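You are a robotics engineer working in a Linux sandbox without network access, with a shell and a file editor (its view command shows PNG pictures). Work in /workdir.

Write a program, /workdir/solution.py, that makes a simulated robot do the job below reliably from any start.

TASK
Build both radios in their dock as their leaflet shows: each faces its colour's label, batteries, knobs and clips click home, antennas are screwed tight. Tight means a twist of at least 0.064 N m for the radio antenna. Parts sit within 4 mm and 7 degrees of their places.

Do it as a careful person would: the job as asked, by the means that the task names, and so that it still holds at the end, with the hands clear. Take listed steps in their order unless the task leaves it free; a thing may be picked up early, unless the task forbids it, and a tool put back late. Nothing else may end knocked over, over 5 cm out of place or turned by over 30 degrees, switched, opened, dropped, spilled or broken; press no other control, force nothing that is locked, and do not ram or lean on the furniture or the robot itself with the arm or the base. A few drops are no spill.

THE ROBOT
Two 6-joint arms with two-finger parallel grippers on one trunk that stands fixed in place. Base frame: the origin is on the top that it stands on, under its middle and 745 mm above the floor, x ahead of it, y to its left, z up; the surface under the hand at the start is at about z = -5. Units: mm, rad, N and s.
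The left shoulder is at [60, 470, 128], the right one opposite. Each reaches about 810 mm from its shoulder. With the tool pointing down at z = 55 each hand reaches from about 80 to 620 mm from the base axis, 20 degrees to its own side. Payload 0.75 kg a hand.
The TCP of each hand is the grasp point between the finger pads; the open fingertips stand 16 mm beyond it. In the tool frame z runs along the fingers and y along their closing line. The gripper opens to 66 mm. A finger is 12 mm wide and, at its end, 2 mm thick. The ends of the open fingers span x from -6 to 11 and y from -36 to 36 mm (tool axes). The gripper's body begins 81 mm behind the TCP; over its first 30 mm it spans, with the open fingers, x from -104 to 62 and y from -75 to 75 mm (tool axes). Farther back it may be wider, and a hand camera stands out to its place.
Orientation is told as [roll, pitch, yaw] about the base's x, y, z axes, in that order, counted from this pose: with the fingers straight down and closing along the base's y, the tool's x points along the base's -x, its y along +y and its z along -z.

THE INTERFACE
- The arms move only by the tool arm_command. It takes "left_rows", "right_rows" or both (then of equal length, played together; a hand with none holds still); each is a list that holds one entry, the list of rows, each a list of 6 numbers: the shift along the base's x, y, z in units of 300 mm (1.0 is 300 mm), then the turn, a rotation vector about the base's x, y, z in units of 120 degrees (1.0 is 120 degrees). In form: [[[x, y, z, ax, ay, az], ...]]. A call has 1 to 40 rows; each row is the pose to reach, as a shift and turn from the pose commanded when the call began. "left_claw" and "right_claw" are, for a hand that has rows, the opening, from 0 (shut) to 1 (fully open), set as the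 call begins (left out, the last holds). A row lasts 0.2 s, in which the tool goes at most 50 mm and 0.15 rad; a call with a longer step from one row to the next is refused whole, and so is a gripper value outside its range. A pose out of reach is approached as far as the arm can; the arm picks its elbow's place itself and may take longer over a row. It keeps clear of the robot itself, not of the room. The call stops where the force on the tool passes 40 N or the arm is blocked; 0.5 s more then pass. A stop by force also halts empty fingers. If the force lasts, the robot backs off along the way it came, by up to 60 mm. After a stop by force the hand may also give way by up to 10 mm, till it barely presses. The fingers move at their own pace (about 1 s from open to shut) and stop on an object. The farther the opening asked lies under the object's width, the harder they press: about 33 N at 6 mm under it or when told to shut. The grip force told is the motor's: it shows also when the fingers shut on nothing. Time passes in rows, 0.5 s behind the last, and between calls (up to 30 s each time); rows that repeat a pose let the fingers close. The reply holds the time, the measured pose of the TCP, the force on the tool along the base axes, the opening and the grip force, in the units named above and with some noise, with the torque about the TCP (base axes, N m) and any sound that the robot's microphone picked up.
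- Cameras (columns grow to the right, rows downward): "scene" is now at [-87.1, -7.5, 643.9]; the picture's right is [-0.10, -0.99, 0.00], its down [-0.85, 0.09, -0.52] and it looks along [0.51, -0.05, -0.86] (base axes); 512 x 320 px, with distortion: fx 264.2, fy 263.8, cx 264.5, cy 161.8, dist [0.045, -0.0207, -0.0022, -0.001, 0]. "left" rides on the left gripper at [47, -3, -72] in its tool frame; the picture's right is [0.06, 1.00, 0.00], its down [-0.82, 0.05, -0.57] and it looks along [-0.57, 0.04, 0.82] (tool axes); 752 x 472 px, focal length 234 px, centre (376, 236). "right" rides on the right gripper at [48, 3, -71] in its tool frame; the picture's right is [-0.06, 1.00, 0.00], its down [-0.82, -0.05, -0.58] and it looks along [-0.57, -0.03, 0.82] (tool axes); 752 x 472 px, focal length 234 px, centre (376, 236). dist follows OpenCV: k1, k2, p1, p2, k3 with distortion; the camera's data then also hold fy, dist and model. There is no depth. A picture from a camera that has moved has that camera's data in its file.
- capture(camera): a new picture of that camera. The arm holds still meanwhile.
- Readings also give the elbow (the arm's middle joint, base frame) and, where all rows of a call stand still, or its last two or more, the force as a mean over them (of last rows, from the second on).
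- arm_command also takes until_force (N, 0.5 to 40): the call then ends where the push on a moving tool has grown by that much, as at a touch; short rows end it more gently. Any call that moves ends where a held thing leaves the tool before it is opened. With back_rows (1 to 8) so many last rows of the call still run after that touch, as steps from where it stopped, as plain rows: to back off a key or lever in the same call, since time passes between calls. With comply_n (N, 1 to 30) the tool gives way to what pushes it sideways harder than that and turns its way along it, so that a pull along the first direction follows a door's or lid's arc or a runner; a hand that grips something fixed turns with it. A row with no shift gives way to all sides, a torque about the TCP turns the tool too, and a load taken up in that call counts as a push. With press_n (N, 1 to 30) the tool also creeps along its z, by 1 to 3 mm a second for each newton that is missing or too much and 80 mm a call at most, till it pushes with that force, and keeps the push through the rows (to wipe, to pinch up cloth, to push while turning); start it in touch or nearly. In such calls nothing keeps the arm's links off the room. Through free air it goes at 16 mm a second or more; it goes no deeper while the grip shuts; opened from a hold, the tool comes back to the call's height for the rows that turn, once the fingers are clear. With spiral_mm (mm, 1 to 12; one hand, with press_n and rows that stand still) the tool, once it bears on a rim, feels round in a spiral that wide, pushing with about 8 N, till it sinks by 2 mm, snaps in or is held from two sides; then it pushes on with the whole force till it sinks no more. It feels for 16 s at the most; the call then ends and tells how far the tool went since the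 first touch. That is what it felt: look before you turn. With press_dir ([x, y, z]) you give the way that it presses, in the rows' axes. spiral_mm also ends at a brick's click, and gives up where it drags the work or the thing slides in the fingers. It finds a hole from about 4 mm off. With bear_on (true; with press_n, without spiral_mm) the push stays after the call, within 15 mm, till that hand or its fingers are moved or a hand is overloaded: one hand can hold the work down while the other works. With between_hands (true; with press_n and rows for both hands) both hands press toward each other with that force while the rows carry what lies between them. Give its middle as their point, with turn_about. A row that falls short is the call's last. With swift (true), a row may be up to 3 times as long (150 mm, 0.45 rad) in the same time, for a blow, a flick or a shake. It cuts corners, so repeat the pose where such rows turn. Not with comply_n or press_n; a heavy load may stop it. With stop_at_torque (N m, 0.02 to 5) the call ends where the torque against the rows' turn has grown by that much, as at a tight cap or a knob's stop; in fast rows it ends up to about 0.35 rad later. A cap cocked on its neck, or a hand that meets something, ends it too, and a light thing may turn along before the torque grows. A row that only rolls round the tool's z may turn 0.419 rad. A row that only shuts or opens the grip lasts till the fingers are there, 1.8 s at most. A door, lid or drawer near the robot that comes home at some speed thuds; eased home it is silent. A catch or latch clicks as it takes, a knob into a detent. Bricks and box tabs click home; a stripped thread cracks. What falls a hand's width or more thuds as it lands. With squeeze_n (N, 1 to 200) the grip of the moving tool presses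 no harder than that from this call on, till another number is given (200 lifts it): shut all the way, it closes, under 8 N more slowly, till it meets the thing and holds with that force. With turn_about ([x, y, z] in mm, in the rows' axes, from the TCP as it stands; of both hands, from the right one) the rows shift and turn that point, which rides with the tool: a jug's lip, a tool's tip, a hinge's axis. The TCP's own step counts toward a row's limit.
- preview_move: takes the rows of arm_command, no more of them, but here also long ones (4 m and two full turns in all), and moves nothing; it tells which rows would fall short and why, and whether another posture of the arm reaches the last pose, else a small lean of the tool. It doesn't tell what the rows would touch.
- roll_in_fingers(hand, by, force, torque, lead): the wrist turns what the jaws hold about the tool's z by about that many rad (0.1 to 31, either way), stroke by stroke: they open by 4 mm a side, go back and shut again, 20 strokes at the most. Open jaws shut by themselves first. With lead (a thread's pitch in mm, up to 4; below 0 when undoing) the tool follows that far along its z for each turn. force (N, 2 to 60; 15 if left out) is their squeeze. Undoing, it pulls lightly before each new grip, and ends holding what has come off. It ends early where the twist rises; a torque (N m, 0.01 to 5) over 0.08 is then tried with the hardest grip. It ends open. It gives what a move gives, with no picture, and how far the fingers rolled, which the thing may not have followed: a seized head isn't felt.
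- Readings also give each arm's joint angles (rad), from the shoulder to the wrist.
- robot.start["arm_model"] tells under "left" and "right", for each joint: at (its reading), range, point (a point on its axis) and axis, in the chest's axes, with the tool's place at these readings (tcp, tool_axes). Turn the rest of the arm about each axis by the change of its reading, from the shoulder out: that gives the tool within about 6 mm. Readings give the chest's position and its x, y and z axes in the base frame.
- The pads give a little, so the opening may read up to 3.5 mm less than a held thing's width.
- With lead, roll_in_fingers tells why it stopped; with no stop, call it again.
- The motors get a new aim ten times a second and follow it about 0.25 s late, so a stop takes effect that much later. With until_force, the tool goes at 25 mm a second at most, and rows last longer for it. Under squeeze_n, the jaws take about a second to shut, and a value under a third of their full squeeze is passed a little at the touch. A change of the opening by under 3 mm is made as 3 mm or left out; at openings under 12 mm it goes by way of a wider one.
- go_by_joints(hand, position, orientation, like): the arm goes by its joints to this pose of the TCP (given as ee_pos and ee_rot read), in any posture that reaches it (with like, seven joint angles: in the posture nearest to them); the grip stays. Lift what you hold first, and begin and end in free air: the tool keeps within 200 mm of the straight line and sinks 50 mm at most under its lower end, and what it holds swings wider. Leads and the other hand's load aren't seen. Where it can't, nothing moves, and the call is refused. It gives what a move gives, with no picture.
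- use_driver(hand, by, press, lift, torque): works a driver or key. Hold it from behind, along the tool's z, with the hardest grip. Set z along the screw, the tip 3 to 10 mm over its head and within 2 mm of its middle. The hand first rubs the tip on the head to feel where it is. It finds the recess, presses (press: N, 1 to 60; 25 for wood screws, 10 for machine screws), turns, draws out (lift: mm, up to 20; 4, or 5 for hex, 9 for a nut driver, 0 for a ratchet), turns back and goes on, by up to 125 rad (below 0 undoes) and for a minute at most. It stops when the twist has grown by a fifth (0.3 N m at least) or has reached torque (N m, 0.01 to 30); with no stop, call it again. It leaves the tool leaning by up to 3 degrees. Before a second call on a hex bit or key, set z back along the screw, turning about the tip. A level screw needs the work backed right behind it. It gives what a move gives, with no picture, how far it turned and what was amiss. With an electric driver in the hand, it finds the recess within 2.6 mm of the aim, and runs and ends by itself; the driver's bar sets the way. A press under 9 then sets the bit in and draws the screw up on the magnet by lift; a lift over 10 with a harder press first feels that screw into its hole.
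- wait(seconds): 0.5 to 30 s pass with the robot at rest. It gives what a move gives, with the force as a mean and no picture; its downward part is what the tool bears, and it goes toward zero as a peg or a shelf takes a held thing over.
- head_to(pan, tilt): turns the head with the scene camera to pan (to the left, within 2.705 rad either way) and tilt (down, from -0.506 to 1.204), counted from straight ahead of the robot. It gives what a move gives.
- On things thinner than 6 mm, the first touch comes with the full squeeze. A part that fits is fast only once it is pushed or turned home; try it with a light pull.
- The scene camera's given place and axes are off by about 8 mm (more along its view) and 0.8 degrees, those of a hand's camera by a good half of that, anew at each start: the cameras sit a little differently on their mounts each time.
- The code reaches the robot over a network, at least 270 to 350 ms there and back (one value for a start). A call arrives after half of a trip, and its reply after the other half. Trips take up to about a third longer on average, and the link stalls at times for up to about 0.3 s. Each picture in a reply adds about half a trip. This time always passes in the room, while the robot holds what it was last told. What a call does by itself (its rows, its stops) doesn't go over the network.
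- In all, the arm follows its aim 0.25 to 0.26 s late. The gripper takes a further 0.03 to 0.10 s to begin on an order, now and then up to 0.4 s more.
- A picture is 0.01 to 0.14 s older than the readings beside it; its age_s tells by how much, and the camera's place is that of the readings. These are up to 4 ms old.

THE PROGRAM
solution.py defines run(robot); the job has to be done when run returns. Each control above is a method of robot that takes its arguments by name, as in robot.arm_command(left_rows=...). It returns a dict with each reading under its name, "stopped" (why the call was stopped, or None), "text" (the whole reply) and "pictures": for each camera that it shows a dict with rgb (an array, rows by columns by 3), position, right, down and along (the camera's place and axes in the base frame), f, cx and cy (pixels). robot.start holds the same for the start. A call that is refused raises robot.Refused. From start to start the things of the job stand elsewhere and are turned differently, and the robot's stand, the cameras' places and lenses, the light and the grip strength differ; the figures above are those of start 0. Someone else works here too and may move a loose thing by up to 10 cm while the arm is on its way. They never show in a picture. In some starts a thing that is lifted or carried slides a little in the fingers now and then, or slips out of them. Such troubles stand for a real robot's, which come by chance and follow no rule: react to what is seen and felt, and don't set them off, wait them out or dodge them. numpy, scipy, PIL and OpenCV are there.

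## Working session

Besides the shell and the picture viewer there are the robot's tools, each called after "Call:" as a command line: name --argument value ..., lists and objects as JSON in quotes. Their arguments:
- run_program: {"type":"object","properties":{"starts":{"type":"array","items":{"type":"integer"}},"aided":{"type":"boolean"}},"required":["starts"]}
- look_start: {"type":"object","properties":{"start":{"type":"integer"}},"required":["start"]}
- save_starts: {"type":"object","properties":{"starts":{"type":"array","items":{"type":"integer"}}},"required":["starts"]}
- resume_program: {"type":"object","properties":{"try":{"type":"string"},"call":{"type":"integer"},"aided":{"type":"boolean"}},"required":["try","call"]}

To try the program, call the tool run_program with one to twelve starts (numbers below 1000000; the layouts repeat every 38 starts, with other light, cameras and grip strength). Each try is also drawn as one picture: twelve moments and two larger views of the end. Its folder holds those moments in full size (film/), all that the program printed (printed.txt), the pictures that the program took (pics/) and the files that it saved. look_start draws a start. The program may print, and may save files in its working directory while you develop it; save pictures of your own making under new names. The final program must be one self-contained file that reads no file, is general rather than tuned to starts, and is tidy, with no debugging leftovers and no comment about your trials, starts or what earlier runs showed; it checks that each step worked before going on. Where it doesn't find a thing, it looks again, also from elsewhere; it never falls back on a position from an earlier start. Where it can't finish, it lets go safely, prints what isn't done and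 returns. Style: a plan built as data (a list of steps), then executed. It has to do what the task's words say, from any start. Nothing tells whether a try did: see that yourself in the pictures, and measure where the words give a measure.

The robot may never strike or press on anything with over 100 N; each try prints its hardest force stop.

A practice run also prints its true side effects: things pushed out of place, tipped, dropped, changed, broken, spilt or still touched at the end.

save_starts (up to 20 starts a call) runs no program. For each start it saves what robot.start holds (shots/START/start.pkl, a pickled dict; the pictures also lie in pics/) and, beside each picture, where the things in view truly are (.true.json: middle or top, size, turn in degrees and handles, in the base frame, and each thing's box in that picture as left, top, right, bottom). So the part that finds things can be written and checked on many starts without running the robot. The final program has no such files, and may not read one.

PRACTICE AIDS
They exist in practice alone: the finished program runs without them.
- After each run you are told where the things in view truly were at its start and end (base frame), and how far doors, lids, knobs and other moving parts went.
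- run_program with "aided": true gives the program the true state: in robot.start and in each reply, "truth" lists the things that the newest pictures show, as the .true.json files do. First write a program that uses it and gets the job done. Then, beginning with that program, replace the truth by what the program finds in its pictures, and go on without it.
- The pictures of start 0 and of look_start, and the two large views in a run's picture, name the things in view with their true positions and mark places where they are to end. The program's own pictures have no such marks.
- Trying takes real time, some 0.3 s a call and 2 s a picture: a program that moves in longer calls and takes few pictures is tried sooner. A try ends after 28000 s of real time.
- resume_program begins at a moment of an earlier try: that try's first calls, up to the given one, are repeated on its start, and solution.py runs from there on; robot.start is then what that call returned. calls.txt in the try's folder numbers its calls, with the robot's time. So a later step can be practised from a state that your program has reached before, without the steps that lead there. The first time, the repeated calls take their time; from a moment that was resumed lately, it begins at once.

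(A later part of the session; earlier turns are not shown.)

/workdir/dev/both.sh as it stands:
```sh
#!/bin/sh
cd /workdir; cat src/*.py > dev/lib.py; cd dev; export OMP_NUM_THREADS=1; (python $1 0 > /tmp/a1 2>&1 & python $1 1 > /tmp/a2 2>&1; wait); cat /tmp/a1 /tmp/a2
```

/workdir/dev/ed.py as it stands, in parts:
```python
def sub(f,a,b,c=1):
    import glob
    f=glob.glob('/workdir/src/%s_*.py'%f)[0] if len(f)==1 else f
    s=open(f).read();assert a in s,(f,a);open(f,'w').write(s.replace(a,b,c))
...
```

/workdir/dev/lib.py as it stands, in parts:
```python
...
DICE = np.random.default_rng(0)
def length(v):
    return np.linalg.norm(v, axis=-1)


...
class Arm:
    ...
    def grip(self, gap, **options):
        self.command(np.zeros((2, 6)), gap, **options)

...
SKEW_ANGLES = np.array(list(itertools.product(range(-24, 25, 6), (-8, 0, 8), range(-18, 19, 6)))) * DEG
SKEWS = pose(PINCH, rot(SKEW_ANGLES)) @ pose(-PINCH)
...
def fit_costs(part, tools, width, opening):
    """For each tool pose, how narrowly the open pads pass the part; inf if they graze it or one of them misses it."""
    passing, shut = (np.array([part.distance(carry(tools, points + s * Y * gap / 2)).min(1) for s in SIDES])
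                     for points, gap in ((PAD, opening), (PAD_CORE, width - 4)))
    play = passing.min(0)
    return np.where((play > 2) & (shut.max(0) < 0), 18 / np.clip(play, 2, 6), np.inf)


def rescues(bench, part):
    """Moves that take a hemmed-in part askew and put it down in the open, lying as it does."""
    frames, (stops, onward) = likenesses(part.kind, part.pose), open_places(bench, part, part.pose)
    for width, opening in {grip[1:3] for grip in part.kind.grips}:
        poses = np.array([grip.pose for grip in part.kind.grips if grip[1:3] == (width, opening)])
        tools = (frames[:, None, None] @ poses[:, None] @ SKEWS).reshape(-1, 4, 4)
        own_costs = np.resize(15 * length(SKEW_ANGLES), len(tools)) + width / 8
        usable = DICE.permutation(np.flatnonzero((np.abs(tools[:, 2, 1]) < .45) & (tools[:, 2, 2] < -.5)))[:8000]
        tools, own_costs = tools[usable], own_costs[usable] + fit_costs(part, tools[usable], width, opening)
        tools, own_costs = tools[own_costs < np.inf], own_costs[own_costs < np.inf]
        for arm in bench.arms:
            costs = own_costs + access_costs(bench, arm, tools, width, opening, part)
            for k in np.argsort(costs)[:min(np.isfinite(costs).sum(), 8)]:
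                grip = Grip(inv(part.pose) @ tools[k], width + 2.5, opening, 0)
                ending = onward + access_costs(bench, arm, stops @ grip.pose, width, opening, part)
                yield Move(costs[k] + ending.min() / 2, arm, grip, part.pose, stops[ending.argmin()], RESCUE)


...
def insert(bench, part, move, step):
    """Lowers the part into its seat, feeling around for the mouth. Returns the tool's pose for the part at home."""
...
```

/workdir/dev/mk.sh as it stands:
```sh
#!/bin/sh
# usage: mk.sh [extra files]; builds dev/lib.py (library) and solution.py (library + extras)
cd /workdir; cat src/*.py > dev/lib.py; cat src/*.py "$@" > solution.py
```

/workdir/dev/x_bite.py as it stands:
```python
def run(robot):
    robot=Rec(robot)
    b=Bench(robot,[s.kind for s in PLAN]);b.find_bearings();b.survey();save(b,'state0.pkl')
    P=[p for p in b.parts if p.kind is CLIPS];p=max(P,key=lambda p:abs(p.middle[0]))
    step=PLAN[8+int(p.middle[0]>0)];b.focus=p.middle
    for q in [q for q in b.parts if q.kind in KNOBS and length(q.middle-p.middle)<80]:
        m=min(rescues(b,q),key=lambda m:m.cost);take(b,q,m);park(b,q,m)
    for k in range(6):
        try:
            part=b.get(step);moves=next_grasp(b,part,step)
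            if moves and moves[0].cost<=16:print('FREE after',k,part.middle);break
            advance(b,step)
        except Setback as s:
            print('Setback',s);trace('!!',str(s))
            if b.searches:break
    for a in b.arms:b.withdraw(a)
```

```bash
cd /workdir && cat src/i_skills.py src/j_job.py
```

```text
# ---------------------------------------------------------------- handling parts

THREAD, TIGHT = 6 * np.pi, .09  # the turn of an antenna till it seats, and the twist to reach, in N m
PLAY_IN_DOCK = doubt((1, 1, .1), (.8, .6, 1.2))


def approach(bench, part, move):
    """Looks at a loose part from close by and brings the tool to it."""
    arm, part.pose = move.arm, move.start
    bench.reach(arm, backed(part.pose @ move.grip.pose, STAND_OFF), move.grip.opening)
    bench.confirm(part, bench.look(arm))
    tool = part.pose @ move.grip.pose
    near = arm.eased(backed(tool, 20))
    with bench.trying(tool):
        arm.slide(near)
        arm.trim(near, PINCH, 1.2, 3)
        arm.slide(tool, 7)
        arm.trim(tool, PINCH, 1.2)
        if length(carry(arm.tool, PINCH) - carry(tool, PINCH)) > (3 if move.purpose == RESCUE else 5):
            raise Setback("the fingers did not get to the " + part.kind.name)


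def holds(arm, move):
    return -4.5 < arm.gap - move.grip.width < 2


def check_hold(arm, move):
    if not holds(arm, move):
        raise Setback("the part is not in the fingers")


def take(bench, part, move):
    arm, grip = move.arm, move.grip
    approach(bench, part, move)
    arm.grip(0, squeeze_n=200)
    off = change(pose(PINCH), inv(arm.tool) @ part.pose @ grip.pose @ pose(PINCH)) * (1, 0, 1, .5, 1, 0)
    bench.views = []
    arm.load, arm.grasp = part, grip.pose @ pose(PINCH) @ inv(moved(pose(PINCH), off))
    trace("  gripped", arm.gap, off * [1, 1, 1, 57, 57, 57])  # DEBUG
    with bench.trying(arm.tool):
        check_hold(arm, move)
    arm.slide(lifted(arm.tool, 15), 8)
    clear = arm.eased(lifted(arm.tool, LIFT - 15))
    if hand_room(clear[None], hand_balls(arm.gap, part.shape, arm.grasp)[-1:], bench.leaflets)[0] > 0:
        arm.slide(clear)
    check_hold(arm, move)


def see_load(bench, arm, host=None, least_share=.35):
    """Measures how the load sits in the fingers and where its host stands.

    Returns the frame that turns a true pose of the tool into the pose that its readings then give.
    """
    view, part = bench.look(arm), arm.load
    tool = view.pose @ inv(arm.model.mount())
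    down, spread, fits = unit(-tool[2, :3] * (1, 0, 1)), doubt((.6, .3, .6), (1, 4, 1)), []
    spread[:3, :3] += 9 * np.outer(down, down)
    for turned, slid in itertools.product((0, -6, 6, -14, 14), (0, 3, 6, 9, 12, 16, -4)):
        part.pose = tool @ pose(PINCH + down * slid, rot(Y * turned * DEG)) @ pose(-PINCH) @ inv(arm.grasp)
        share = bench.refit(part, [view], tool @ pose(PINCH), spread, 8)
        off = change(tool @ pose(PINCH), part.pose @ arm.grasp @ pose(PINCH))
        fits.append((share - .006 * length(off[:3]) - (length(off[3:]) / (25 * DEG)) ** 2, share, part.pose))
        if share > .92 or (len(fits) > 6 and max(fit[1] for fit in fits) > .8):
            break
    _, share, part.pose = best_first(fits)[0]
    debug_view(bench, view, part, share, change(pose(PINCH), inv(tool) @ part.pose @ arm.grasp @ pose(PINCH)))  # DEBUG
    if share < least_share:
        raise Setback("the %s has turned in the fingers" % part.kind.name)
    arm.grasp = inv(part.pose) @ tool
    if host:
        share = bench.refit(host, [view], host.pose, PLAY_IN_DOCK)
        debug_view(bench, view, host, share)  # DEBUG
    return arm.tool @ inv(tool)


def hover(bench, arm, frame, height):
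    bench.reach(arm, lifted(frame, height) @ pose(Y * 8 * (arm.load.kind in (BATTERIES, CLIPS))) @ arm.grasp)


def let_go(arm, gap, push=0):
    """Opens the fingers, while the hand bears down with no more than the push, and draws them off."""
    arm.follow([arm.joints] * 2, push=push)
    if arm.load:
        arm.load.pose, arm.load.views = arm.tool @ inv(arm.grasp), []
    arm.load, tool = None, arm.tool
    arm.grip(gap)
    near, far = arm.eased(backed(tool, 20)), arm.eased(backed(tool, STAND_OFF))
    arm.follow(arm.paced([*arm.line(near), *arm.line(far, near)], 12))


def park(bench, part, move):
    """Puts the part down where it can be taken in a better way."""
    arm, hung = move.arm, any(np.allclose(move.end, hook) for hook in HOOKS)
    hover(bench, arm, move.end, 35)
    check_hold(arm, move)
    least_share = .75 if hung else 0 if move.purpose == RESCUE else .35  # a part taken askew turns toward the pads
    tool = see_load(bench, arm, None, least_share) @ move.end @ arm.grasp
    arm.slide(lifted(tool, 10), 8)
    arm.trim(lifted(tool, 10), PINCH, 1.2, 3)
    for push in (2, 4, 6):
        if arm.tool[2, 3] > tool[2, 3] + 1.2:
            arm.slide(tool, 4, push=push)
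    trace("  parked", change(tool, arm.tool) * [1, 1, 1, 57, 57, 57], arm.force)  # DEBUG
    let_go(arm, move.grip.opening)
    part.pose = move.end


def shove(bench, part, move):
    """Pushes the part along the ground with the shut fingers."""
    arm, way = move.arm, move.end @ inv(move.start)
    approach(bench, part, move)
    arm.slide(way @ part.pose @ move.grip.pose, 6, push=0)
    trace("  shoved", way[:3, 3], change(part.pose @ move.grip.pose, arm.tool)[:3], arm.force, arm.gap)  # DEBUG
    part.pose, part.views, bench.views = way @ part.pose, [], []
    let_go(arm, 0)


def free_hand(bench, part, move):
    """After a setback: puts down a part that is still held, and draws the fingers off."""
    arm = move.arm
    if arm.load:
        with suppress(Setback):
            check_hold(arm, move)
            arm.slide(arm.eased(lifted(arm.tool, 30)), 8)
            park(bench, part, move._replace(end=way_out(bench, part, move)))
            part.doubtful = True
    if arm.load:
        part.pose = arm.tool @ inv(arm.grasp)
        bench.forget(part)
        if arm.gap > 3:
            way = lifted(arm.tool, -np.arange(0, 400, 2)[:, None])
            room = hand_room(way, hand_balls(arm.gap, part.shape, arm.grasp), bench.things())
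            arm.slide(way[np.argmax(room < 1)], push=0)
    if arm.load or hand_room(arm.tool[None], hand_balls(arm.gap), bench.things())[0] < 10:
        let_go(arm, max(move.grip.opening, arm.gap + 6))


def sinks(arm, move, tool, enough):
    """Lowers the tool from this pose by degrees; returns whether it sank far enough before it met something."""
    for depth in np.arange(7, enough + 8, 2.5):
        arm.slide(lifted(tool, -depth), 4, push=0)
        check_hold(arm, move)
        sunk = tool[2, 3] - arm.tool[2, 3]
        trace("  entered", carry(arm.tool, PINCH) - carry(tool, PINCH), arm.force)  # DEBUG
        if sunk > enough or arm.snaps or depth - sunk > 5.5:
            break
    return sunk > enough or arm.snaps > 0


def feel_post(arm, home, step):
    """The height of the tool at which its load, held a little aside, stands on top of the post."""
    beside = lifted(pose(-5 * X) @ home, step.mouth)
    arm.slide(lifted(beside, 6), 8)
    arm.trim(lifted(beside, 5), inv(arm.grasp)[:3, 3], 1.2, 3)
    arm.slide(lifted(beside, -7), 4, push=2)
    trace("  post at", carry(arm.tool, PINCH) - carry(home, PINCH))  # DEBUG
    height = arm.tool[2, 3]
    arm.slide(lifted(beside, 6), 8)
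    return height


def insert(bench, part, move, step):
    """Lowers the part into its seat, feeling around for the mouth. Returns the tool's pose for the part at home."""
    arm, host = move.arm, bench.radios.get(step.side)
    arm.snaps, arm.pops, turn = 0, 0, inv(bench.seat(step)) @ move.end
    hover(bench, arm, move.end, step.mouth + (25 if host else 40))
    home = see_load(bench, arm, host) @ bench.seat(step) @ turn @ arm.grasp
    rim = feel_post(arm, home, step) if part.kind is ANTENNAS else np.inf
    for attempt in range(18):
        aside = pose(rot(Z * 2.4 * attempt) @ X * .65 * max(attempt - 1, 0) ** .5 + Y * step.back)
        arm.slide(aside @ lifted(home, step.mouth + 6), 8)
        if attempt % 3 == 0:
            home = see_load(bench, arm, host) @ bench.seat(step) @ turn @ arm.grasp
        arm.trim(aside @ lifted(home, step.mouth + 5), PINCH if part.kind is CLIPS else inv(arm.grasp)[:3, 3], .9, 3)
        if sinks(arm, move, aside @ lifted(home, step.mouth), np.clip(step.mouth / 3, 3, 5.5)):
            arm.slide(pose(-Y * step.back) @ home, 7, push=3)
            trace("  lowered", change(home, arm.tool) * [1, 1, 1, 57, 57, 57], arm.force, float(rim - arm.tool[2, 3]))  # DEBUG
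            if arm.tool[2, 3] < rim - 2.7:
                return pose(-Y * step.back) @ home
    raise Setback("the %s does not go into its place" % part.kind.name)


def set_down(bench, move, step, home):
    arm = move.arm
    for force in (6, 12):
        if arm.tool[2, 3] > home[2, 3] + 2.5:
            arm.slide(home, 4, push=force)
    if arm.tool[2, 3] > home[2, 3] + 9:
        raise Setback("the %s sticks on the dock's rim" % step.kind.name)
    let_go(arm, move.grip.opening)


def clicks(arm, tool, bias, count=1):
    """Presses down at this pose, harder and harder and against any drift, till so many clicks are heard."""
    aside = bias
    for force in (12, 20, 28, 30, 32, 34):
        if arm.clicks < count:
            arm.follow([arm.model.joints(pose(aside) @ tool)] * 4, push=force)
            aside = np.clip(aside + (carry(tool, PINCH) - carry(arm.tool, PINCH)) * (1, 1, 0), -7, 7)
            trace("  pressed", force, arm.clicks, change(tool, arm.tool) * [1, 1, 1, 57, 57, 57], arm.force)  # DEBUG
    return arm.clicks >= count


def press_on_top(bench, arm, step):
    """Presses a part that is in its seat with the shut fingertips."""
    view, host = bench.look(arm), bench.radios[step.side]
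    bench.refit(host, [view], host.pose, PLAY_IN_DOCK)
    seat = arm.model.camera(arm.joints) @ inv(view.pose) @ bench.seat(step)
    top = carry(seat, step.kind.shape.high * Z + 3 * step.back * Y)
    tools = arm.eased(pose(top, DOWN) @ SPINS @ pose((-PAD_X, 0, -TIP_Z)))
    tool = tools[access_costs(bench, arm, lifted(tools, 4), 0, 0, arm.load).argmin()]
    bench.reach(arm, lifted(tool, 35), 0)
    arm.trim(lifted(tool, 18), PINCH)
    arm.slide(tool, 4, push=3)
    clicks(arm, tool, -3 * step.back * Y, arm.clicks + 1)
    let_go(arm, 0)
    arm.grip(OPEN)


def click_home(bench, move, step, home):
    """Presses the part in and lets it go; a knob or clip that has not clicked has to be seen in its seat first."""
    arm = move.arm
    clicks(arm, home, -2 * step.back * Y)
    if not arm.snaps and step.kind is not BATTERIES:
        see_load(bench, arm, bench.radios[step.side])
        trace("  unclicked", arm.load.middle - carry(bench.seat(step), arm.load.shape.middle))  # DEBUG
        if length(arm.load.middle - carry(bench.seat(step), arm.load.shape.middle)) > 4.5:
            raise Setback("the %s missed its seat" % step.kind.name)
    let_go(arm, move.grip.opening, 5)


def screw_tight(bench, move, step, home):
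    """Turns the antenna in, stroke by stroke; the light grip slips before the thread can come to harm."""
    arm, neck, rolled = move.arm, bench.seat(step) @ pose(Z * 49), 0
    arm.follow([arm.joints] * 2, push=0)
    arm.load.pose, arm.load = bench.seat(step), None
    span = 2.75 if arm.joints[4] < 1.75 else 2.05
    while rolled < 2 * THREAD:
        arm.grip(28)
        arm.roll(-span - arm.joints[5], .35)
        upright = pose(neck[:3, 3], rot(swing(arm.tool[:3, 2], -neck[:3, 2])) @ arm.tool[:3, :3]) @ pose(-X * PAD_X / 3)
        view = bench.look(arm)
        arm.trim(arm.model.camera(arm.joints) @ inv(view.pose) @ upright, Z * 12, 1.1)
        arm.grip(0, squeeze_n=24)
        check_hold(arm, move)
        arm.follow([arm.joints] * 2, push=5)  # a loose antenna would follow a rising hand off its post
        stopped = arm.roll(2 * span - .4, .25, stop_at_torque=TIGHT)
        rolled += max(arm.joints[5] + span, 2)
        trace("  stroke", rolled, "twist %.3f" % arm.twist, arm.force, arm.tool[:3, 3] - neck[:3, 3], arm.gap)  # DEBUG
        if holds(arm, move) and (stopped or arm.twist > TIGHT):
            twists = []
            for angle in (.3, .1, .1):
                arm.roll(angle, .06)
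                twists.append(arm.twist * holds(arm, move))
            trace("  twists", np.array(twists) * 100)  # DEBUG
            if np.median(twists) > TIGHT and rolled > .85 * THREAD:
                print("An antenna is tight at %.3f N m." % np.median(twists))
                return let_go(arm, 40, 8)
    raise Setback("the antenna does not come tight")


# ---------------------------------------------------------------- the job

PATIENCE, MOST_MOVES, MOST_SEARCHES = 10, 28, 9  # setbacks, moves and searches of the table in one step
COLOURS = {-1: "yellow", 1: "blue"}
POCKETS = {side: (50 * side, 0, POCKET_Z) for side in SIDES}

# seat: the part's place in its radio, or a body's in the dock; mouth: how far above it the part begins to be guided;
# back: how far toward the radio's back it is held on the way in
Step = namedtuple("Step", "kind side seat mouth back fasten")
PLAN = [Step(YELLOW_BODY, -1, POCKETS[-1], 22, 0, set_down),
        Step(BLUE_BODY, 1, POCKETS[1], 22, 0, set_down),
        *[Step(BATTERIES, side, (0, 10, 26), 59, 1, click_home) for side in SIDES],
        *[Step(GREY_KNOBS, side, (0, -9, 110), 8, 0, click_home) for side in SIDES],
        *[Step(RED_KNOBS, side, (19.3, -9, 110), 8, 0, click_home) for side in SIDES],
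        *[Step(CLIPS, side, (0, 13, 49), 7, .5, click_home) for side in SIDES],
        *[Step(ANTENNAS, side, (-19.3, -9, 110), 9, 0, screw_tight) for side in SIDES]]


def check_clicks(bench, arm, part, step):
    """Presses on the radio's parts, the newest first, while one has not clicked or has popped out again."""
    wanted = step.fasten is click_home
    bench.parts.remove(part)
    try:
        for other in PLAN[PLAN.index(step)::-1]:
            if other.side == step.side and other.fasten is click_home and arm.clicks < wanted:
                press_on_top(bench, arm, other)
    finally:
        bench.parts.append(part)
    if arm.clicks < wanted:
        raise Setback("the %s did not click home" % step.kind.name)


def sits_in_dock(bench, arm, radio, side):
    """Looks whether a radio sits in the pocket on that side."""
    view = bench.look(arm)
    share = bench.refit(radio, [view], radio.pose, PLAY_IN_DOCK)
    debug_view(bench, view, radio, share)  # DEBUG
    off = change(pose(POCKETS[side]), radio.pose)
    return share > .5 and length(off[:3]) < 4 and length(off[3:]) < 6 * DEG


def build_in(bench, arm, part, step):
    """Counts the part as built in; a body has to be seen in its pocket first."""
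    part.pose, radio = bench.seat(step), bench.radios.get(step.side)
    if radio:
        radio.shape = radio.shape.joined(part.shape, step.seat)
        bench.parts.remove(part)
        radio.doubtful = not sits_in_dock(bench, arm, radio, step.side)
        radio.doubtful and trace("  RADIO DOUBTFUL")  # DEBUG
    elif sits_in_dock(bench, arm, part, step.side):
        bench.radios[step.side] = part
    else:
        raise Setback("the %s does not sit in the dock" % part.kind.name)
    bench.needed.remove(step.kind)


def advance(bench, step):
    """Moves the step's part once: into its seat, or to where it is easier to take. Returns whether it is built in."""
    part = bench.get(step)
    move = next_move(bench, part, step)
    trace("==", step.kind.name, step.side, move.arm.name, float(move.cost), "last" if move.purpose == SEAT else move.end[:3, 3], move.end[:3, 2], "lean", [round(np.arccos(-.99999 * (f @ move.grip.pose)[2, 2]) / DEG) for f in (move.start, move.end)], move.grip[1:], ["", "", "SKEW", "SHOVE"][move.purpose])  # DEBUG
    try:
        if move.purpose == SHOVE:
            shove(bench, part, move)
        elif move.purpose == SEAT:
            take(bench, part, move)
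            step.fasten(bench, move, step, insert(bench, part, move, step))
            check_clicks(bench, move.arm, part, step)
            build_in(bench, move.arm, part, step)
        else:
            take(bench, part, move)
            park(bench, part, move)
        part.doubtful, bench.focus = move.purpose in (SHOVE, RESCUE), part.middle
    except Setback as setback:
        trace("!", str(setback))  # DEBUG
        free_hand(bench, part, move)
        raise
    return move.purpose == SEAT


def carry_out(bench, step):
    """Does one step, with new attempts after setbacks."""
    troubles, bench.focus, bench.searches = [], 2000 * step.side * X, 0
    for _ in range(MOST_MOVES):
        try:
            if advance(bench, step):
                return
        except Setback as setback:
            troubles.append(str(setback))
            print("Setback: %s." % setback)
            trace("!!", troubles[-1])  # DEBUG
            if len(troubles) == PATIENCE or bench.searches >= MOST_SEARCHES:
                break
    raise Setback(troubles[-1] if troubles else "the %s could not be turned the right way" % step.kind.name)


def run(robot):
    bench, to_do = Bench(robot, [step.kind for step in PLAN]), list(PLAN)
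    try:
        bench.find_bearings()
        bench.survey()
        while to_do:
            carry_out(bench, to_do[0])
            to_do.pop(0)
        print("Both radios are built.")
    except Setback as setback:
        names = ["%s (%s radio)" % (step.kind.name, COLOURS[step.side]) for step in to_do]
        print("Stopped: %s. Not done: %s." % (setback, ", ".join(names)))
    for side, radio in bench.radios.items():
        if radio.doubtful:
            print("The %s radio was not clearly seen to sit in the dock." % COLOURS[side])
    for arm in bench.arms:
        if arm.model:
            with suppress(Setback):
                bench.withdraw(arm)
```

```bash
cd /workdir && cat dev/ed.py && python - <<'E'
import sys;sys.path.insert(0,'dev')
from ed import *
sub('h','''        poses = np.array([grip.pose for grip in part.kind.grips if grip[1:3] == (width, opening)])
        tools = (frames[:, None, None] @ poses[:, None] @ SKEWS).reshape(-1, 4, 4)
        own_costs = np.resize(15 * length(SKEW_ANGLES), len(tools)) + width / 8
        usable = DICE.permutation(np.flatnonzero((np.abs(tools[:, 2, 1]) < .45) & (tools[:, 2, 2] < -.5)))[:8000]
        tools, own_costs = tools[usable], own_costs[usable] + fit_costs(part, tools[usable], width, opening)
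        tools, own_costs = tools[own_costs < np.inf], own_costs[own_costs < np.inf]
''','''        poses = np.concatenate([grip.pose @ SKEWS for grip in part.kind.grips if grip[1:3] == (width, opening)])
        own_costs = np.resize(15 * length(SKEW_ANGLES), len(poses)) + fit_costs(part, part.pose @ poses, width, opening)
        tools, own_costs = (frames[:, None] @ poses).reshape(-1, 4, 4), np.tile(own_costs + width / 8, len(frames))
        usable = (np.abs(tools[:, 2, 1]) < .45) & (tools[:, 2, 2] < -.5) & (own_costs < np.inf)
        tools, own_costs = tools[usable], own_costs[usable]
''')
E
time sh dev/both.sh t_bite.py
```

```text
def sub(f,a,b,c=1):
    import glob
    f=glob.glob('/workdir/src/%s_*.py'%f)[0] if len(f)==1 else f
    s=open(f).read();assert a in s,(f,a);open(f,'w').write(s.replace(a,b,c))
def cut(f,a,z,b):
    "replace from a up to (not including) z; z=None: to the end"
    import glob
    f=glob.glob('/workdir/src/%s_*.py'%f)[0] if len(f)==1 else f
    s=open(f).read();i=s.index(a);j=len(s) if z is None else s.index(z,i+1);open(f,'w').write(s[:i]+b+s[j:])
16 battery [-38.  83.   8.] 16.4 l SHOVE w0.0 o0 by [-90.   0.] 6s
16 clip [-281.   99.    3.] 23.4 l RESC w30.0 o42 bite [ 5.5 13.5] play 3.7 | 11.5 l SHOVE w0.0 o0 by [31. 11.] 8s
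18 battery [-370.   26.    8.] 22.2 l RESC w48.0 o54 bite [ 7.5 12. ] play 2.4 8s
18 red knob [-406.  -64.   -4.] 24.4 l RESC w14.2 o26 bite [6.5 6.5] play 4.3 | 28.2 l SHOVE w0.0 o0 by [ 16. -89.] 13s
20 battery [75. 88.  8.] 22.6 r RESC w48.0 o60 bite [11.5 11.5] play 3.6 | 14.4 r SHOVE w0.0 o0 by [58.  0.] 7s
26 battery [-32. -96.   8.] 16.1 r SHOVE w0.0 o0 by [-58.   0.] 5s
26 clip [-347.   24.    4.] 15.8 l RESC w24.0 o36 bite [5. 4.] play 4.4 | 51.1 l SHOVE w0.0 o0 by [ 25. -21.] 11s
34 battery [  15. -104.    9.] 23.9 l RESC w48.0 o60 bite [ 8.5 13. ] play 3.5 | 21.6 l SHOVE w0.0 o0 by [-90.   0.] 7s
34 red knob [403. 118.  -2.] 15.3 r park w14.2 o26 bite [5.5 5.5] play 6.1 | 13.8 r RESC w17.0 o29 bite [6.5 8. ] play 5.5 | 54.5 r SHOVE w0.0 o0 by [-16.  29.] 8s
36 clip [379. -24.   4.] 40.8 r SHOVE w0.0 o0 by [-6. 32.] 12s
13 battery [41. 94.  8.] 23.9 l RESC w48.0 o60 bite [10. 12.] play 4.1 | 20.9 r SHOVE w0.0 o0 by [25. 21.] 6s
17 battery [346. -69.   8.] 18.1 r RESC w48.0 o60 bite [10.5 11. ] play 5.2 | 10.7 r SHOVE w0.0 o0 by [-44. -37.] 9s
29 battery [ 74. -92.   9.] 27.7 r RESC w48.0 o60 bite [11.5 10.5] play 2.3 | 40.0 l SHOVE w0.0 o0 by [31. 11.] 6s
real	1m42.144s
user	2m7.326s
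sys	0m11.210s
```

```bash
cd /workdir && sh dev/mk.sh dev/x_aid.py dev/x_bite.py && python -c "print([s%38 for s in (5736, 6876, 6914, 6990, 7066, 6904)])"
```

```text
[36, 36, 36, 36, 36, 26]
```

Call:
run_program --starts '[5736,6876,6914,6990,7066,6904]' --aided true

```text
start 5736: the program crashed; ended at 175 s after 50 calls; force stops 0; side effects: tw channel n is still touched; picture: runs/060_start5736/film.png
truly, at the start (base frame, mm): yellow radio body middle [213.0, 212.0, 61.0], turned -37.0 degrees; blue radio body middle [109.0, -173.0, 61.0], turned -125.0 degrees; battery pack middle [252.0, 292.0, 10.0], turned -147.0 degrees; grey channel knob middle [174.0, 123.0, 9.0], turned 26.0 degrees; red volume knob middle [352.0, 72.0, 11.0], turned 132.0 degrees; belt clip middle [289.0, 194.0, 6.0], turned -8.0 degrees; radio antenna middle [373.0, 337.0, 45.0], turned -101.0 degrees; battery pack middle [273.0, -210.0, 10.0], turned -119.0 degrees; grey channel knob middle [95.0, -321.0, 9.0], turned 12.0 degrees; red volume knob middle [346.0, -58.0, 11.0], turned -102.0 degrees; belt clip middle [148.0, -357.0, 6.0], turned -106.0 degrees; radio antenna middle [247.0, -341.0, 45.0], turned -101.0 degrees; radio leaflet middle [484.0, -300.0, 125.0], turned -101.0 degrees; sauce pump leaflet middle [590.0, 174.0, 125.0], turned -101.0 degrees
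truly, at the end (base frame, mm): yellow radio body middle [213.0, 212.0, 61.0], turned -37.0 degrees; blue radio body middle [109.0, -173.0, 61.0], turned -125.0 degrees; battery pack middle [252.0, 292.0, 10.0], turned -147.0 degrees; grey channel knob middle [174.0, 123.0, 9.0], turned 26.0 degrees; red volume knob middle [352.0, 72.0, 11.0], turned 132.0 degrees; belt clip middle [289.0, 194.0, 6.0], turned -8.0 degrees; radio antenna middle [373.0, 337.0, 45.0], turned -101.0 degrees; battery pack middle [273.0, -210.0, 10.0], turned -119.0 degrees; grey channel knob middle [95.0, -322.0, 9.0], turned -42.0 degrees; belt clip middle [148.0, -357.0, 6.0], turned -106.0 degrees; radio antenna middle [247.0, -341.0, 45.0], turned -101.0 degrees; twin radio dock middle [241.0, 11.0, 23.0], turned -101.0 degrees; white parts board middle [251.0, 9.0, 28.0], turned -101.0 degrees; radio leaflet middle [484.0, -300.0, 125.0], turned -101.0 degrees
Traceback (most recent call last):
  File "solution.py", line 2252, in run
    m=min(rescues(b,q),key=lambda m:m.cost);take(b,q,m);park(b,q,m)
                                            ~~~~^^^^^^^
  File "solution.py", line 1831, in take
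    check_hold(arm, move)
    ~~~~~~~~~~^^^^^^^^^^^
  File "solution.py", line 1819, in check_hold
    raise Setback("the part is not in the fingers")
lib.Setback: the part is not in the fingers

start 6876: the program ran to its end; ended at 287 s after 89 calls; force stops 0; side effects: none; picture: runs/060_start6876/film.png
truly, at the start (base frame, mm): yellow radio body middle [213.0, 212.0, 67.0], turned -37.0 degrees; blue radio body middle [109.0, -173.0, 67.0], turned -125.0 degrees; battery pack middle [252.0, 292.0, 16.0], turned -147.0 degrees; grey channel knob middle [174.0, 123.0, 15.0], turned 26.0 degrees; red volume knob middle [352.0, 72.0, 16.0], turned 132.0 degrees; belt clip middle [289.0, 194.0, 11.0], turned -8.0 degrees; radio antenna middle [373.0, 337.0, 50.0], turned -101.0 degrees; battery pack middle [273.0, -210.0, 16.0], turned -119.0 degrees; grey channel knob middle [95.0, -321.0, 15.0], turned 12.0 degrees; red volume knob middle [346.0, -58.0, 16.0], turned -102.0 degrees; belt clip middle [148.0, -357.0, 11.0], turned -106.0 degrees; radio antenna middle [247.0, -341.0, 50.0], turned -101.0 degrees; radio leaflet middle [484.0, -300.0, 131.0], turned -101.0 degrees; sauce pump leaflet middle [590.0, 174.0, 131.0], turned -101.0 degrees
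truly, at the end (base frame, mm): yellow radio body middle [213.0, 212.0, 67.0], turned -37.0 degrees; blue radio body middle [109.0, -173.0, 67.0], turned -125.0 degrees; battery pack middle [252.0, 292.0, 16.0], turned -147.0 degrees; grey channel knob middle [175.0, 121.0, 15.0], turned -63.0 degrees; red volume knob middle [352.0, 72.0, 16.0], turned 132.0 degrees; belt clip middle [289.0, 194.0, 11.0], turned -8.0 degrees; radio antenna middle [373.0, 337.0, 50.0], turned -101.0 degrees; battery pack middle [273.0, -210.0, 16.0], turned -119.0 degrees; grey channel knob middle [206.0, -236.0, 15.0], turned 59.0 degrees; red volume knob middle [346.0, -58.0, 16.0], turned -102.0 degrees; belt clip middle [211.0, -402.0, 1.0], turned -126.0 degrees; radio antenna middle [247.0, -341.0, 50.0], turned -101.0 degrees; radio leaflet middle [484.0, -300.0, 131.0], turned -101.0 degrees
FREE after 1 [410.7  45.4  -6. ]

start 6914: the program ran to its end; ended at 277 s after 82 calls; force stops 0; side effects: tw clip n is still touched; picture: runs/060_start6914/film.png
truly, at the start (base frame, mm): yellow radio body middle [213.0, 212.0, 59.0], turned -37.0 degrees; blue radio body middle [109.0, -173.0, 59.0], turned -125.0 degrees; battery pack middle [252.0, 292.0, 8.0], turned -147.0 degrees; grey channel knob middle [174.0, 123.0, 8.0], turned 26.0 degrees; red volume knob middle [352.0, 72.0, 9.0], turned 132.0 degrees; belt clip middle [289.0, 194.0, 4.0], turned -8.0 degrees; radio antenna middle [373.0, 337.0, 43.0], turned -101.0 degrees; battery pack middle [273.0, -210.0, 8.0], turned -119.0 degrees; grey channel knob middle [95.0, -321.0, 8.0], turned 12.0 degrees; red volume knob middle [346.0, -58.0, 9.0], turned -102.0 degrees; belt clip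 middle [148.0, -357.0, 4.0], turned -106.0 degrees; radio antenna middle [247.0, -341.0, 43.0], turned -101.0 degrees; radio leaflet middle [484.0, -300.0, 123.0], turned -101.0 degrees; sauce pump leaflet middle [590.0, 174.0, 123.0], turned -101.0 degrees; twin radio dock middle [241.0, 11.0, 21.0], turned -101.0 degrees; white parts board middle [251.0, 9.0, 26.0], turned -101.0 degrees
truly, at the end (base frame, mm): yellow radio body middle [213.0, 212.0, 59.0], turned -37.0 degrees; blue radio body middle [109.0, -172.0, 59.0], turned -125.0 degrees; battery pack middle [252.0, 292.0, 8.0], turned -147.0 degrees; grey channel knob middle [175.0, 121.0, 8.0], turned -62.0 degrees; red volume knob middle [352.0, 72.0, 9.0], turned 132.0 degrees; belt clip middle [290.0, 194.0, 4.0], turned -8.0 degrees; radio antenna middle [373.0, 337.0, 43.0], turned -101.0 degrees; battery pack middle [273.0, -210.0, 8.0], turned -119.0 degrees; grey channel knob middle [204.0, -238.0, 8.0], turned 61.0 degrees; red volume knob middle [346.0, -58.0, 9.0], turned -102.0 degrees; belt clip middle [147.0, -361.0, 4.0], turned -109.0 degrees; radio antenna middle [247.0, -341.0, 43.0], turned -101.0 degrees; radio leaflet middle [484.0, -300.0, 123.0], turned -101.0 degrees
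FREE after 1 [-189.2   14.3    3.6]

start 6990: the program ran to its end; ended at 285 s after 80 calls; force stops 0; side effects: none; picture: runs/060_start6990/film.png
truly, at the start (base frame, mm): yellow radio body middle [213.0, 212.0, 64.0], turned -37.0 degrees; blue radio body middle [109.0, -173.0, 64.0], turned -125.0 degrees; battery pack middle [252.0, 292.0, 13.0], turned -147.0 degrees; grey channel knob middle [174.0, 123.0, 12.0], turned 26.0 degrees; red volume knob middle [352.0, 72.0, 13.0], turned 132.0 degrees; belt clip middle [289.0, 194.0, 8.0], turned -8.0 degrees; radio antenna middle [373.0, 337.0, 47.0], turned -101.0 degrees; battery pack middle [273.0, -210.0, 13.0], turned -119.0 degrees; grey channel knob middle [95.0, -321.0, 12.0], turned 12.0 degrees; red volume knob middle [346.0, -58.0, 13.0], turned -102.0 degrees; belt clip middle [148.0, -357.0, 8.0], turned -106.0 degrees; radio antenna middle [247.0, -341.0, 47.0], turned -101.0 degrees; radio leaflet middle [484.0, -300.0, 128.0], turned -101.0 degrees; sauce pump leaflet middle [590.0, 174.0, 128.0], turned -101.0 degrees; twin radio dock middle [241.0, 11.0, 26.0], turned -101.0 degrees; white parts board middle [251.0, 9.0, 31.0], turned -101.0 degrees
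truly, at the end (base frame, mm): yellow radio body middle [213.0, 212.0, 64.0], turned -37.0 degrees; blue radio body middle [109.0, -173.0, 64.0], turned -125.0 degrees; battery pack middle [252.0, 292.0, 13.0], turned -147.0 degrees; grey channel knob middle [175.0, 121.0, 12.0], turned -63.0 degrees; red volume knob middle [352.0, 72.0, 13.0], turned 132.0 degrees; belt clip middle [289.0, 194.0, 8.0], turned -8.0 degrees; radio antenna middle [373.0, 337.0, 47.0], turned -101.0 degrees; battery pack middle [273.0, -210.0, 13.0], turned -119.0 degrees; grey channel knob middle [208.0, -232.0, 12.0], turned 58.0 degrees; red volume knob middle [346.0, -58.0, 13.0], turned -102.0 degrees; belt clip middle [199.0, -366.0, 8.0], turned -106.0 degrees; radio antenna middle [247.0, -341.0, 47.0], turned -101.0 degrees; radio leaflet middle [484.0, -300.0, 128.0], turned -101.0 degrees
FREE after 1 [378.1  27.7   3.4]

start 7066: the program ran to its end; ended at 342 s after 110 calls; force stops 0; side effects: none; picture: runs/060_start7066/film.png
truly, at the start (base frame, mm): yellow radio body middle [213.0, 212.0, 69.0], turned -37.0 degrees; blue radio body middle [109.0, -173.0, 69.0], turned -125.0 degrees; battery pack middle [252.0, 292.0, 18.0], turned -147.0 degrees; grey channel knob middle [174.0, 123.0, 17.0], turned 26.0 degrees; red volume knob middle [352.0, 72.0, 18.0], turned 132.0 degrees; belt clip middle [289.0, 194.0, 13.0], turned -8.0 degrees; radio antenna middle [373.0, 337.0, 52.0], turned -101.0 degrees; battery pack middle [273.0, -210.0, 18.0], turned -119.0 degrees; grey channel knob middle [95.0, -321.0, 17.0], turned 12.0 degrees; red volume knob middle [346.0, -58.0, 18.0], turned -102.0 degrees; belt clip middle [148.0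, -357.0, 13.0], turned -106.0 degrees; radio antenna middle [247.0, -341.0, 52.0], turned -101.0 degrees; twin radio dock middle [241.0, 11.0, 31.0], turned -101.0 degrees; white parts board middle [251.0, 9.0, 36.0], turned -101.0 degrees; sauce pump leaflet middle [590.0, 174.0, 132.0], turned -101.0 degrees; radio leaflet middle [484.0, -300.0, 132.0], turned -101.0 degrees
truly, at the end (base frame, mm): yellow radio body middle [218.0, 209.0, 69.0], turned -36.0 degrees; blue radio body middle [123.0, -178.0, 69.0], turned -124.0 degrees; battery pack middle [255.0, 290.0, 18.0], turned -146.0 degrees; grey channel knob middle [182.0, 118.0, 17.0], turned -59.0 degrees; red volume knob middle [360.0, 73.0, 18.0], turned 133.0 degrees; belt clip middle [294.0, 193.0, 13.0], turned -6.0 degrees; radio antenna middle [374.0, 338.0, 52.0], turned -99.0 degrees; battery pack middle [288.0, -212.0, 18.0], turned -117.0 degrees; grey channel knob middle [220.0, -241.0, 17.0], turned 66.0 degrees; red volume knob middle [357.0, -57.0, 18.0], turned -101.0 degrees; belt clip middle [261.0, -148.0, 13.0], turned -113.0 degrees; radio antenna middle [265.0, -343.0, 52.0], turned -99.0 degrees; radio leaflet middle [484.0, -300.0, 132.0], turned -101.0 degrees
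FREE after 2 [152.   48.    3.5]

start 6904: the program ran to its end; ended at 249 s after 70 calls; force stops 0; side effects: none; picture: runs/060_start6904/film.png
truly, at the start (base frame, mm): yellow radio body middle [-1.0, 92.0, 12.0], turned -80.0 degrees; blue radio body middle [211.0, -260.0, 61.0], turned 128.0 degrees; battery pack middle [114.0, 2.0, 10.0], turned -157.0 degrees; grey channel knob middle [281.0, 400.0, -1.0], turned -20.0 degrees; red volume knob middle [199.0, 259.0, 11.0], turned -156.0 degrees; belt clip middle [163.0, 336.0, 6.0], turned 161.0 degrees; radio antenna middle [208.0, 344.0, 45.0], turned -77.0 degrees; battery pack middle [358.0, -92.0, 10.0], turned -176.0 degrees; grey channel knob middle [298.0, -397.0, -1.0], turned -93.0 degrees; red volume knob middle [136.0, -205.0, -1.0], turned 102.0 degrees; belt clip middle [131.0, -105.0, 2.0], turned 70.0 degrees; radio antenna middle [358.0, -330.0, 45.0], turned -77.0 degrees; sauce pump leaflet middle [472.0, 279.0, 125.0], turned -77.0 degrees; radio leaflet middle [556.0, -183.0, 125.0], turned -77.0 degrees
truly, at the end (base frame, mm): yellow radio body middle [-1.0, 92.0, 12.0], turned -80.0 degrees; blue radio body middle [211.0, -260.0, 61.0], turned 128.0 degrees; battery pack middle [114.0, 2.0, 10.0], turned -157.0 degrees; grey channel knob middle [281.0, 400.0, -1.0], turned -20.0 degrees; red volume knob middle [199.0, 259.0, 11.0], turned -156.0 degrees; belt clip middle [179.0, 189.0, 6.0], turned 67.0 degrees; radio antenna middle [208.0, 344.0, 45.0], turned -77.0 degrees; battery pack middle [358.0, -92.0, 10.0], turned -176.0 degrees; grey channel knob middle [298.0, -397.0, -1.0], turned -93.0 degrees; red volume knob middle [136.0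, -205.0, -1.0], turned 102.0 degrees; belt clip middle [131.0, -105.0, 2.0], turned 70.0 degrees; radio antenna middle [358.0, -330.0, 45.0], turned -77.0 degrees; sauce pump leaflet middle [472.0, 279.0, 125.0], turned -77.0 degrees
FREE after 1 [-200.     8.4    3.4]
```

```bash
cd /workdir && for s in 5736 6876 6914 6990 7066 6904; do echo "--- $s"; cut -c1-220 runs/060_start$s/trace.txt | grep -v '^ *[0-9.]* *found\|survey' | tail -14; done
```

```text
--- 5736
     rejected clip (378.5 -23.9 3.5) 0.68/0.95 tilt 73 err 0.5
saved state0.pkl at call 44
  #46 grey knob 0.99 true (357.2 -93.2 6.3) err (0.5 -0.3 0.8) tilt 90/89
  confirm 0.78 40.45 -0.05
  gripped 12.8 (-0.7 0 1.1 0.1 -0.1 0)
--- 6876
     rejected clip (378.1 -24.3 4.6) 0.67/0.93 tilt 71 err 1.2
saved state0.pkl at call 47
  #49 grey knob 1.00 true (348.7 -73 7.2) err (-0.2 -0.3 0.4) tilt 90/89
  confirm 0.86 44.5 -0.0
  gripped 13.2 (0 0 -1 0 0 0)
  #57 grey knob 0.96 moved (-0.2 0.1 -0.3 0 0 0.1) true (245 -0.6 43.2) err (-0.9 0.6 0) tilt 90/88
  parked (0 1 0.4 -0.3 -0.1 -0.2) (-1.2 -1.4 9.2)
== clip 1 right 46.08 (396.8 96.7 -6.4) (-0.1 -0.9 0.3) lean [10, 10] (0, 0, 0) SHOVE
  #73 clip 1.00 true (381.7 7.7 -7.2) err (-0.6 0.4 0.7) tilt 72/72
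  confirm 0.88 13.19 
  shoved (15.6 88.6 0) (17.1 88.5 -1.1) (-3.8 -2 1.6) 0.0
--- 6914
saved state0.pkl at call 48
  #50 grey knob 0.99 true (357 -93.3 7.8) err (0.1 -0.7 0.6) tilt 90/91
  confirm 0.76 43.84 -0.05
  gripped 13.0 (-0.5 0 -1.3 0.1 0.2 0)
  #58 grey knob 0.99 moved (0 -0.1 -0.2 0 0.9 -0.1) true (254.9 18.8 39.6) err (0.1 0.5 1.5) tilt 90/91
  parked (1.5 -1.4 0.8 0.1 -0.3 0.4) (-3.2 -3.2 11.5)
== clip 1 right 54.08 (365.2 -20.8 -6.1) (-0.1 -1 0.3) lean [42, 42] (0, 0, 0) SHOVE
  #67 clip 0.77 true (381.9 7.9 -6.6) err (0.2 -0.1 0.5) tilt 72/73
  confirm 0.78 47.71 
  shoved (-16.5 -28.6 0) (-14.7 -26.9 -0.1) (5.7 -1.9 -0.9) 0.0
--- 6990
     rejected clip (378.3 -24 3.5) 0.70/0.94 tilt 72 err 0.5
saved state0.pkl at call 45
  #47 grey knob 0.99 true (348.9 -72.9 6.9) err (-0.1 -0.1 0) tilt 90/87
  confirm 0.87 42.11 -0.05
  gripped 13.3 (-0.5 0 -1.4 0.1 0.2 0)
  #54 grey knob 0.91 moved (-0.1 0 0.1 0 0.4 0.1) true (244.5 1.4 41.9) err (-0.4 -0.1 0) tilt 86/87
  parked (-0.1 -0.2 0.4 0.1 -0.3 -0.2) (-1.6 -1.9 14.1)
== clip 1 right 35.2 (371.5 65.2 -7) (-0.1 -0.9 0.3) lean [14, 14] (0, 0, 0) SHOVE
  #67 clip 0.94 true (381.6 7.8 -7) err (-0.5 0.6 -0.3) tilt 72/72
  confirm 0.79 67.28 
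  shoved (-10.1 57.1 0) (-9.4 57.3 -0.2) (-2 -2.3 -0.8) 0.0
--- 7066
  confirm 0.84 41.97 -0.04
  gripped 13.0 (-0.1 0 0.5 0.2 0.2 0)
  #58 grey knob 0.99 moved (0 0 -0.1 0 1.2 0) true (244.9 -0.6 42.3) err (-0.1 0.5 0) tilt 90/89
  parked (1.4 -0.3 -0.4 0 -0.3 -0.1) (-0.2 0 5.9)
== clip 1 right 38.03 (375.8 40.7 -6.3) (-0.1 -0.9 0.3) lean [23, 23] (0, 0, 0) SHOVE
  #73 clip 0.87 true (381.9 7.8 -6.8) err (-0.3 0.4 0.5) tilt 72/72
  confirm 0.8 34.59 
  shoved (-5.7 32.5 0) (-6 32.4 0.3) (-1.8 -1.7 2.8) 0.0
== clip 1 right 15.2 (156.7 81.8 -6.3) (-0.2 -0.9 0.3) lean [6, 6] (26.5, 36, 0) SKEW
  #89 clip 1.00 true (374.8 46.3 -6.5) err (-0.4 0 0) tilt 72/73
  confirm 0.91 75.31 
  gripped 22.9 (0.5 0 0.1 -0.3 0.2 0)
  #97 clip 1.00 moved (0 -0.1 -1 0.9 1.1 0.4) true (157.7 83.7 35.6) err (-0.4 -0.5 0.2) tilt 71/71
  parked (2.2 -1.9 0.4 0 -0.2 0.1) (-0.1 -1.2 9.4)
--- 6904
     rejected clip (-347.5 24.6 4) 0.77/0.96 tilt 72 err 0.6
     rejected battery (-31.7 -96.3 9.2) 0.67/0.82 tilt 90 err 1.7
     rejected battery (-31.7 -96.3 9.1) 0.67/0.82 tilt 90 err 1.7
     rejected battery (113.2 122.1 9.4) 0.77/0.91 tilt 90 err 2.0
saved state0.pkl at call 47
== clip -1 left 15.81 (-216.9 -17.4 -7.3) (0.5 0.8 0.3) lean [17, 17] (26.5, 36, 0) SKEW
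  #50 clip 0.91 true (-319.9 7.3 -7.4) err (-0.3 0.4 0.9) tilt 72/71
  confirm 0.89 91.77 
  gripped 22.7 (0.2 0 1.4 0.1 0.1 0)
  #58 clip 0.47 moved (-0.5 0.7 -0.6 -1 -1.2 2.3) true (-218.8 -16.1 33.7) err (-0.2 0 1.5) tilt 71/70
  parked (-0.6 -1.9 0.3 -0.5 0.1 0.4) (-1.3 2.2 9.9)
```

View /workdir/runs/060_start6914/film.png

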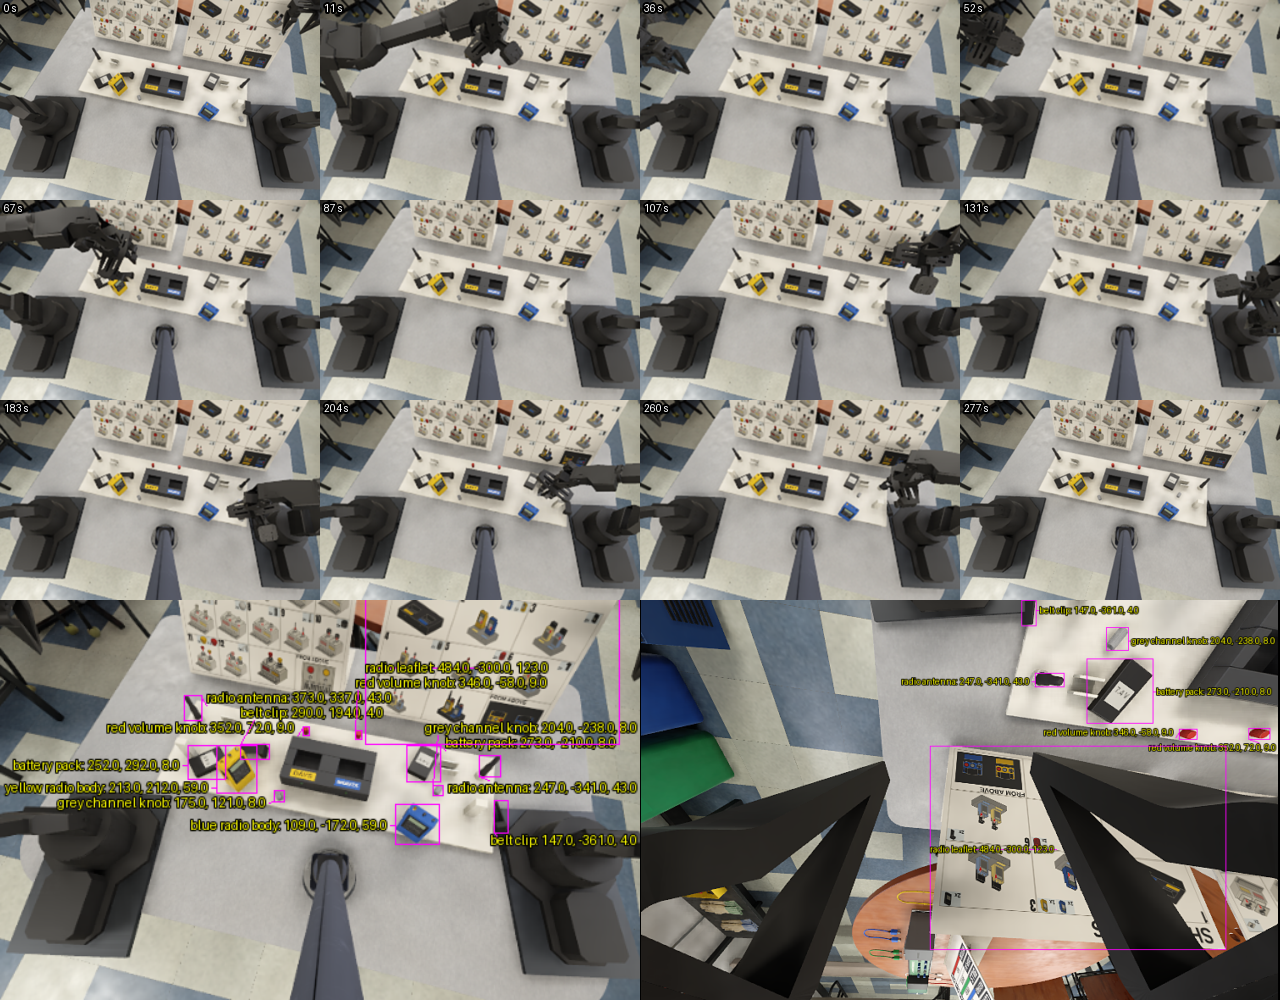

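```bash
cd /workdir && sed -n 60,100p runs/060_start7066/calls.txt | cut -c1-200; cat dev/seq.py; ls runs/060_start7066 runs/060_start7066/pics | tail -40
```

```text
60 196.8 s arm_command
61 198.0 s arm_command
62 199.9 s arm_command
63 201.4 s arm_command
64 202.8 s arm_command
65 205.2 s arm_command
66 209.8 s arm_command
67 210.2 s capture
68 215.4 s arm_command
69 215.8 s capture
70 221.2 s arm_command
71 221.6 s capture
72 236.8 s arm_command
73 237.2 s capture
74 239.4 s arm_command
75 240.7 s arm_command
76 242.6 s arm_command
77 245.1 s arm_command
78 246.5 s arm_command
79 247.8 s arm_command
80 250.1 s arm_command
81 257.2 s arm_command
82 257.6 s capture
83 264.0 s arm_command
84 264.4 s capture
85 273.7 s arm_command
86 275.2 s arm_command
87 275.6 s capture
88 291.0 s arm_command
89 291.4 s capture
90 293.6 s arm_command
91 295.4 s arm_command
92 296.9 s arm_command
93 298.3 s arm_command
94 300.0 s arm_command
95 301.8 s arm_command
96 305.5 s arm_command
97 305.9 s capture
98 308.3 s arm_command
99 309.6 s arm_command
100 311.6 s arm_command
import sys,glob,cv2,numpy as np
run,a,z=sys.argv[1],float(sys.argv[2]),float(sys.argv[3])
N=int(sys.argv[4]) if len(sys.argv)>4 else 4
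P=sorted(glob.glob(f'/workdir/runs/{run}/pics/*.png'),key=lambda x:int(x.split('/')[-1].split('_')[0]))
C=[l.split() for l in open(f'/workdir/runs/{run}/calls.txt') if 'capture' in l]
P=P[len(P)-len(C):];ims=[]
for p,c in zip(P,C):
    if a<=float(c[1])<=z:
        im=cv2.resize(cv2.imread(p),(int(1880/N),int(1180/N)),interpolation=cv2.INTER_AREA);cv2.putText(im,'%s %ss %s'%(c[0],c[1],p.split('/')[-1]),(4,16),0,.55,(0,0,255),2);ims.append(im)
while len(ims)%N:ims.append(0*ims[0])
cv2.imwrite('/workdir/pics/a.png',np.vstack([np.hstack(ims[i:i+N]) for i in range(0,len(ims),N)]));print(len(ims))
047_right.json
047_right.png
051_right.json
051_right.png
053_right.json
053_right.png
056_right.json
056_right.png
059_right.json
059_right.png
061_right.json
061_right.png
064_right.json
064_right.png
076_right.json
076_right.png
086_right.json
086_right.png
088_right.json
088_right.png
091_right.json
091_right.png
094_right.json
094_right.png
104_right.json
104_right.png
107_right.json
107_right.png
110_right.json
110_right.png
113_right.json
113_right.png
121_right.json
121_right.png
130_right.json
130_right.png
133_right.json
133_right.png
135_right.json
135_right.png
```

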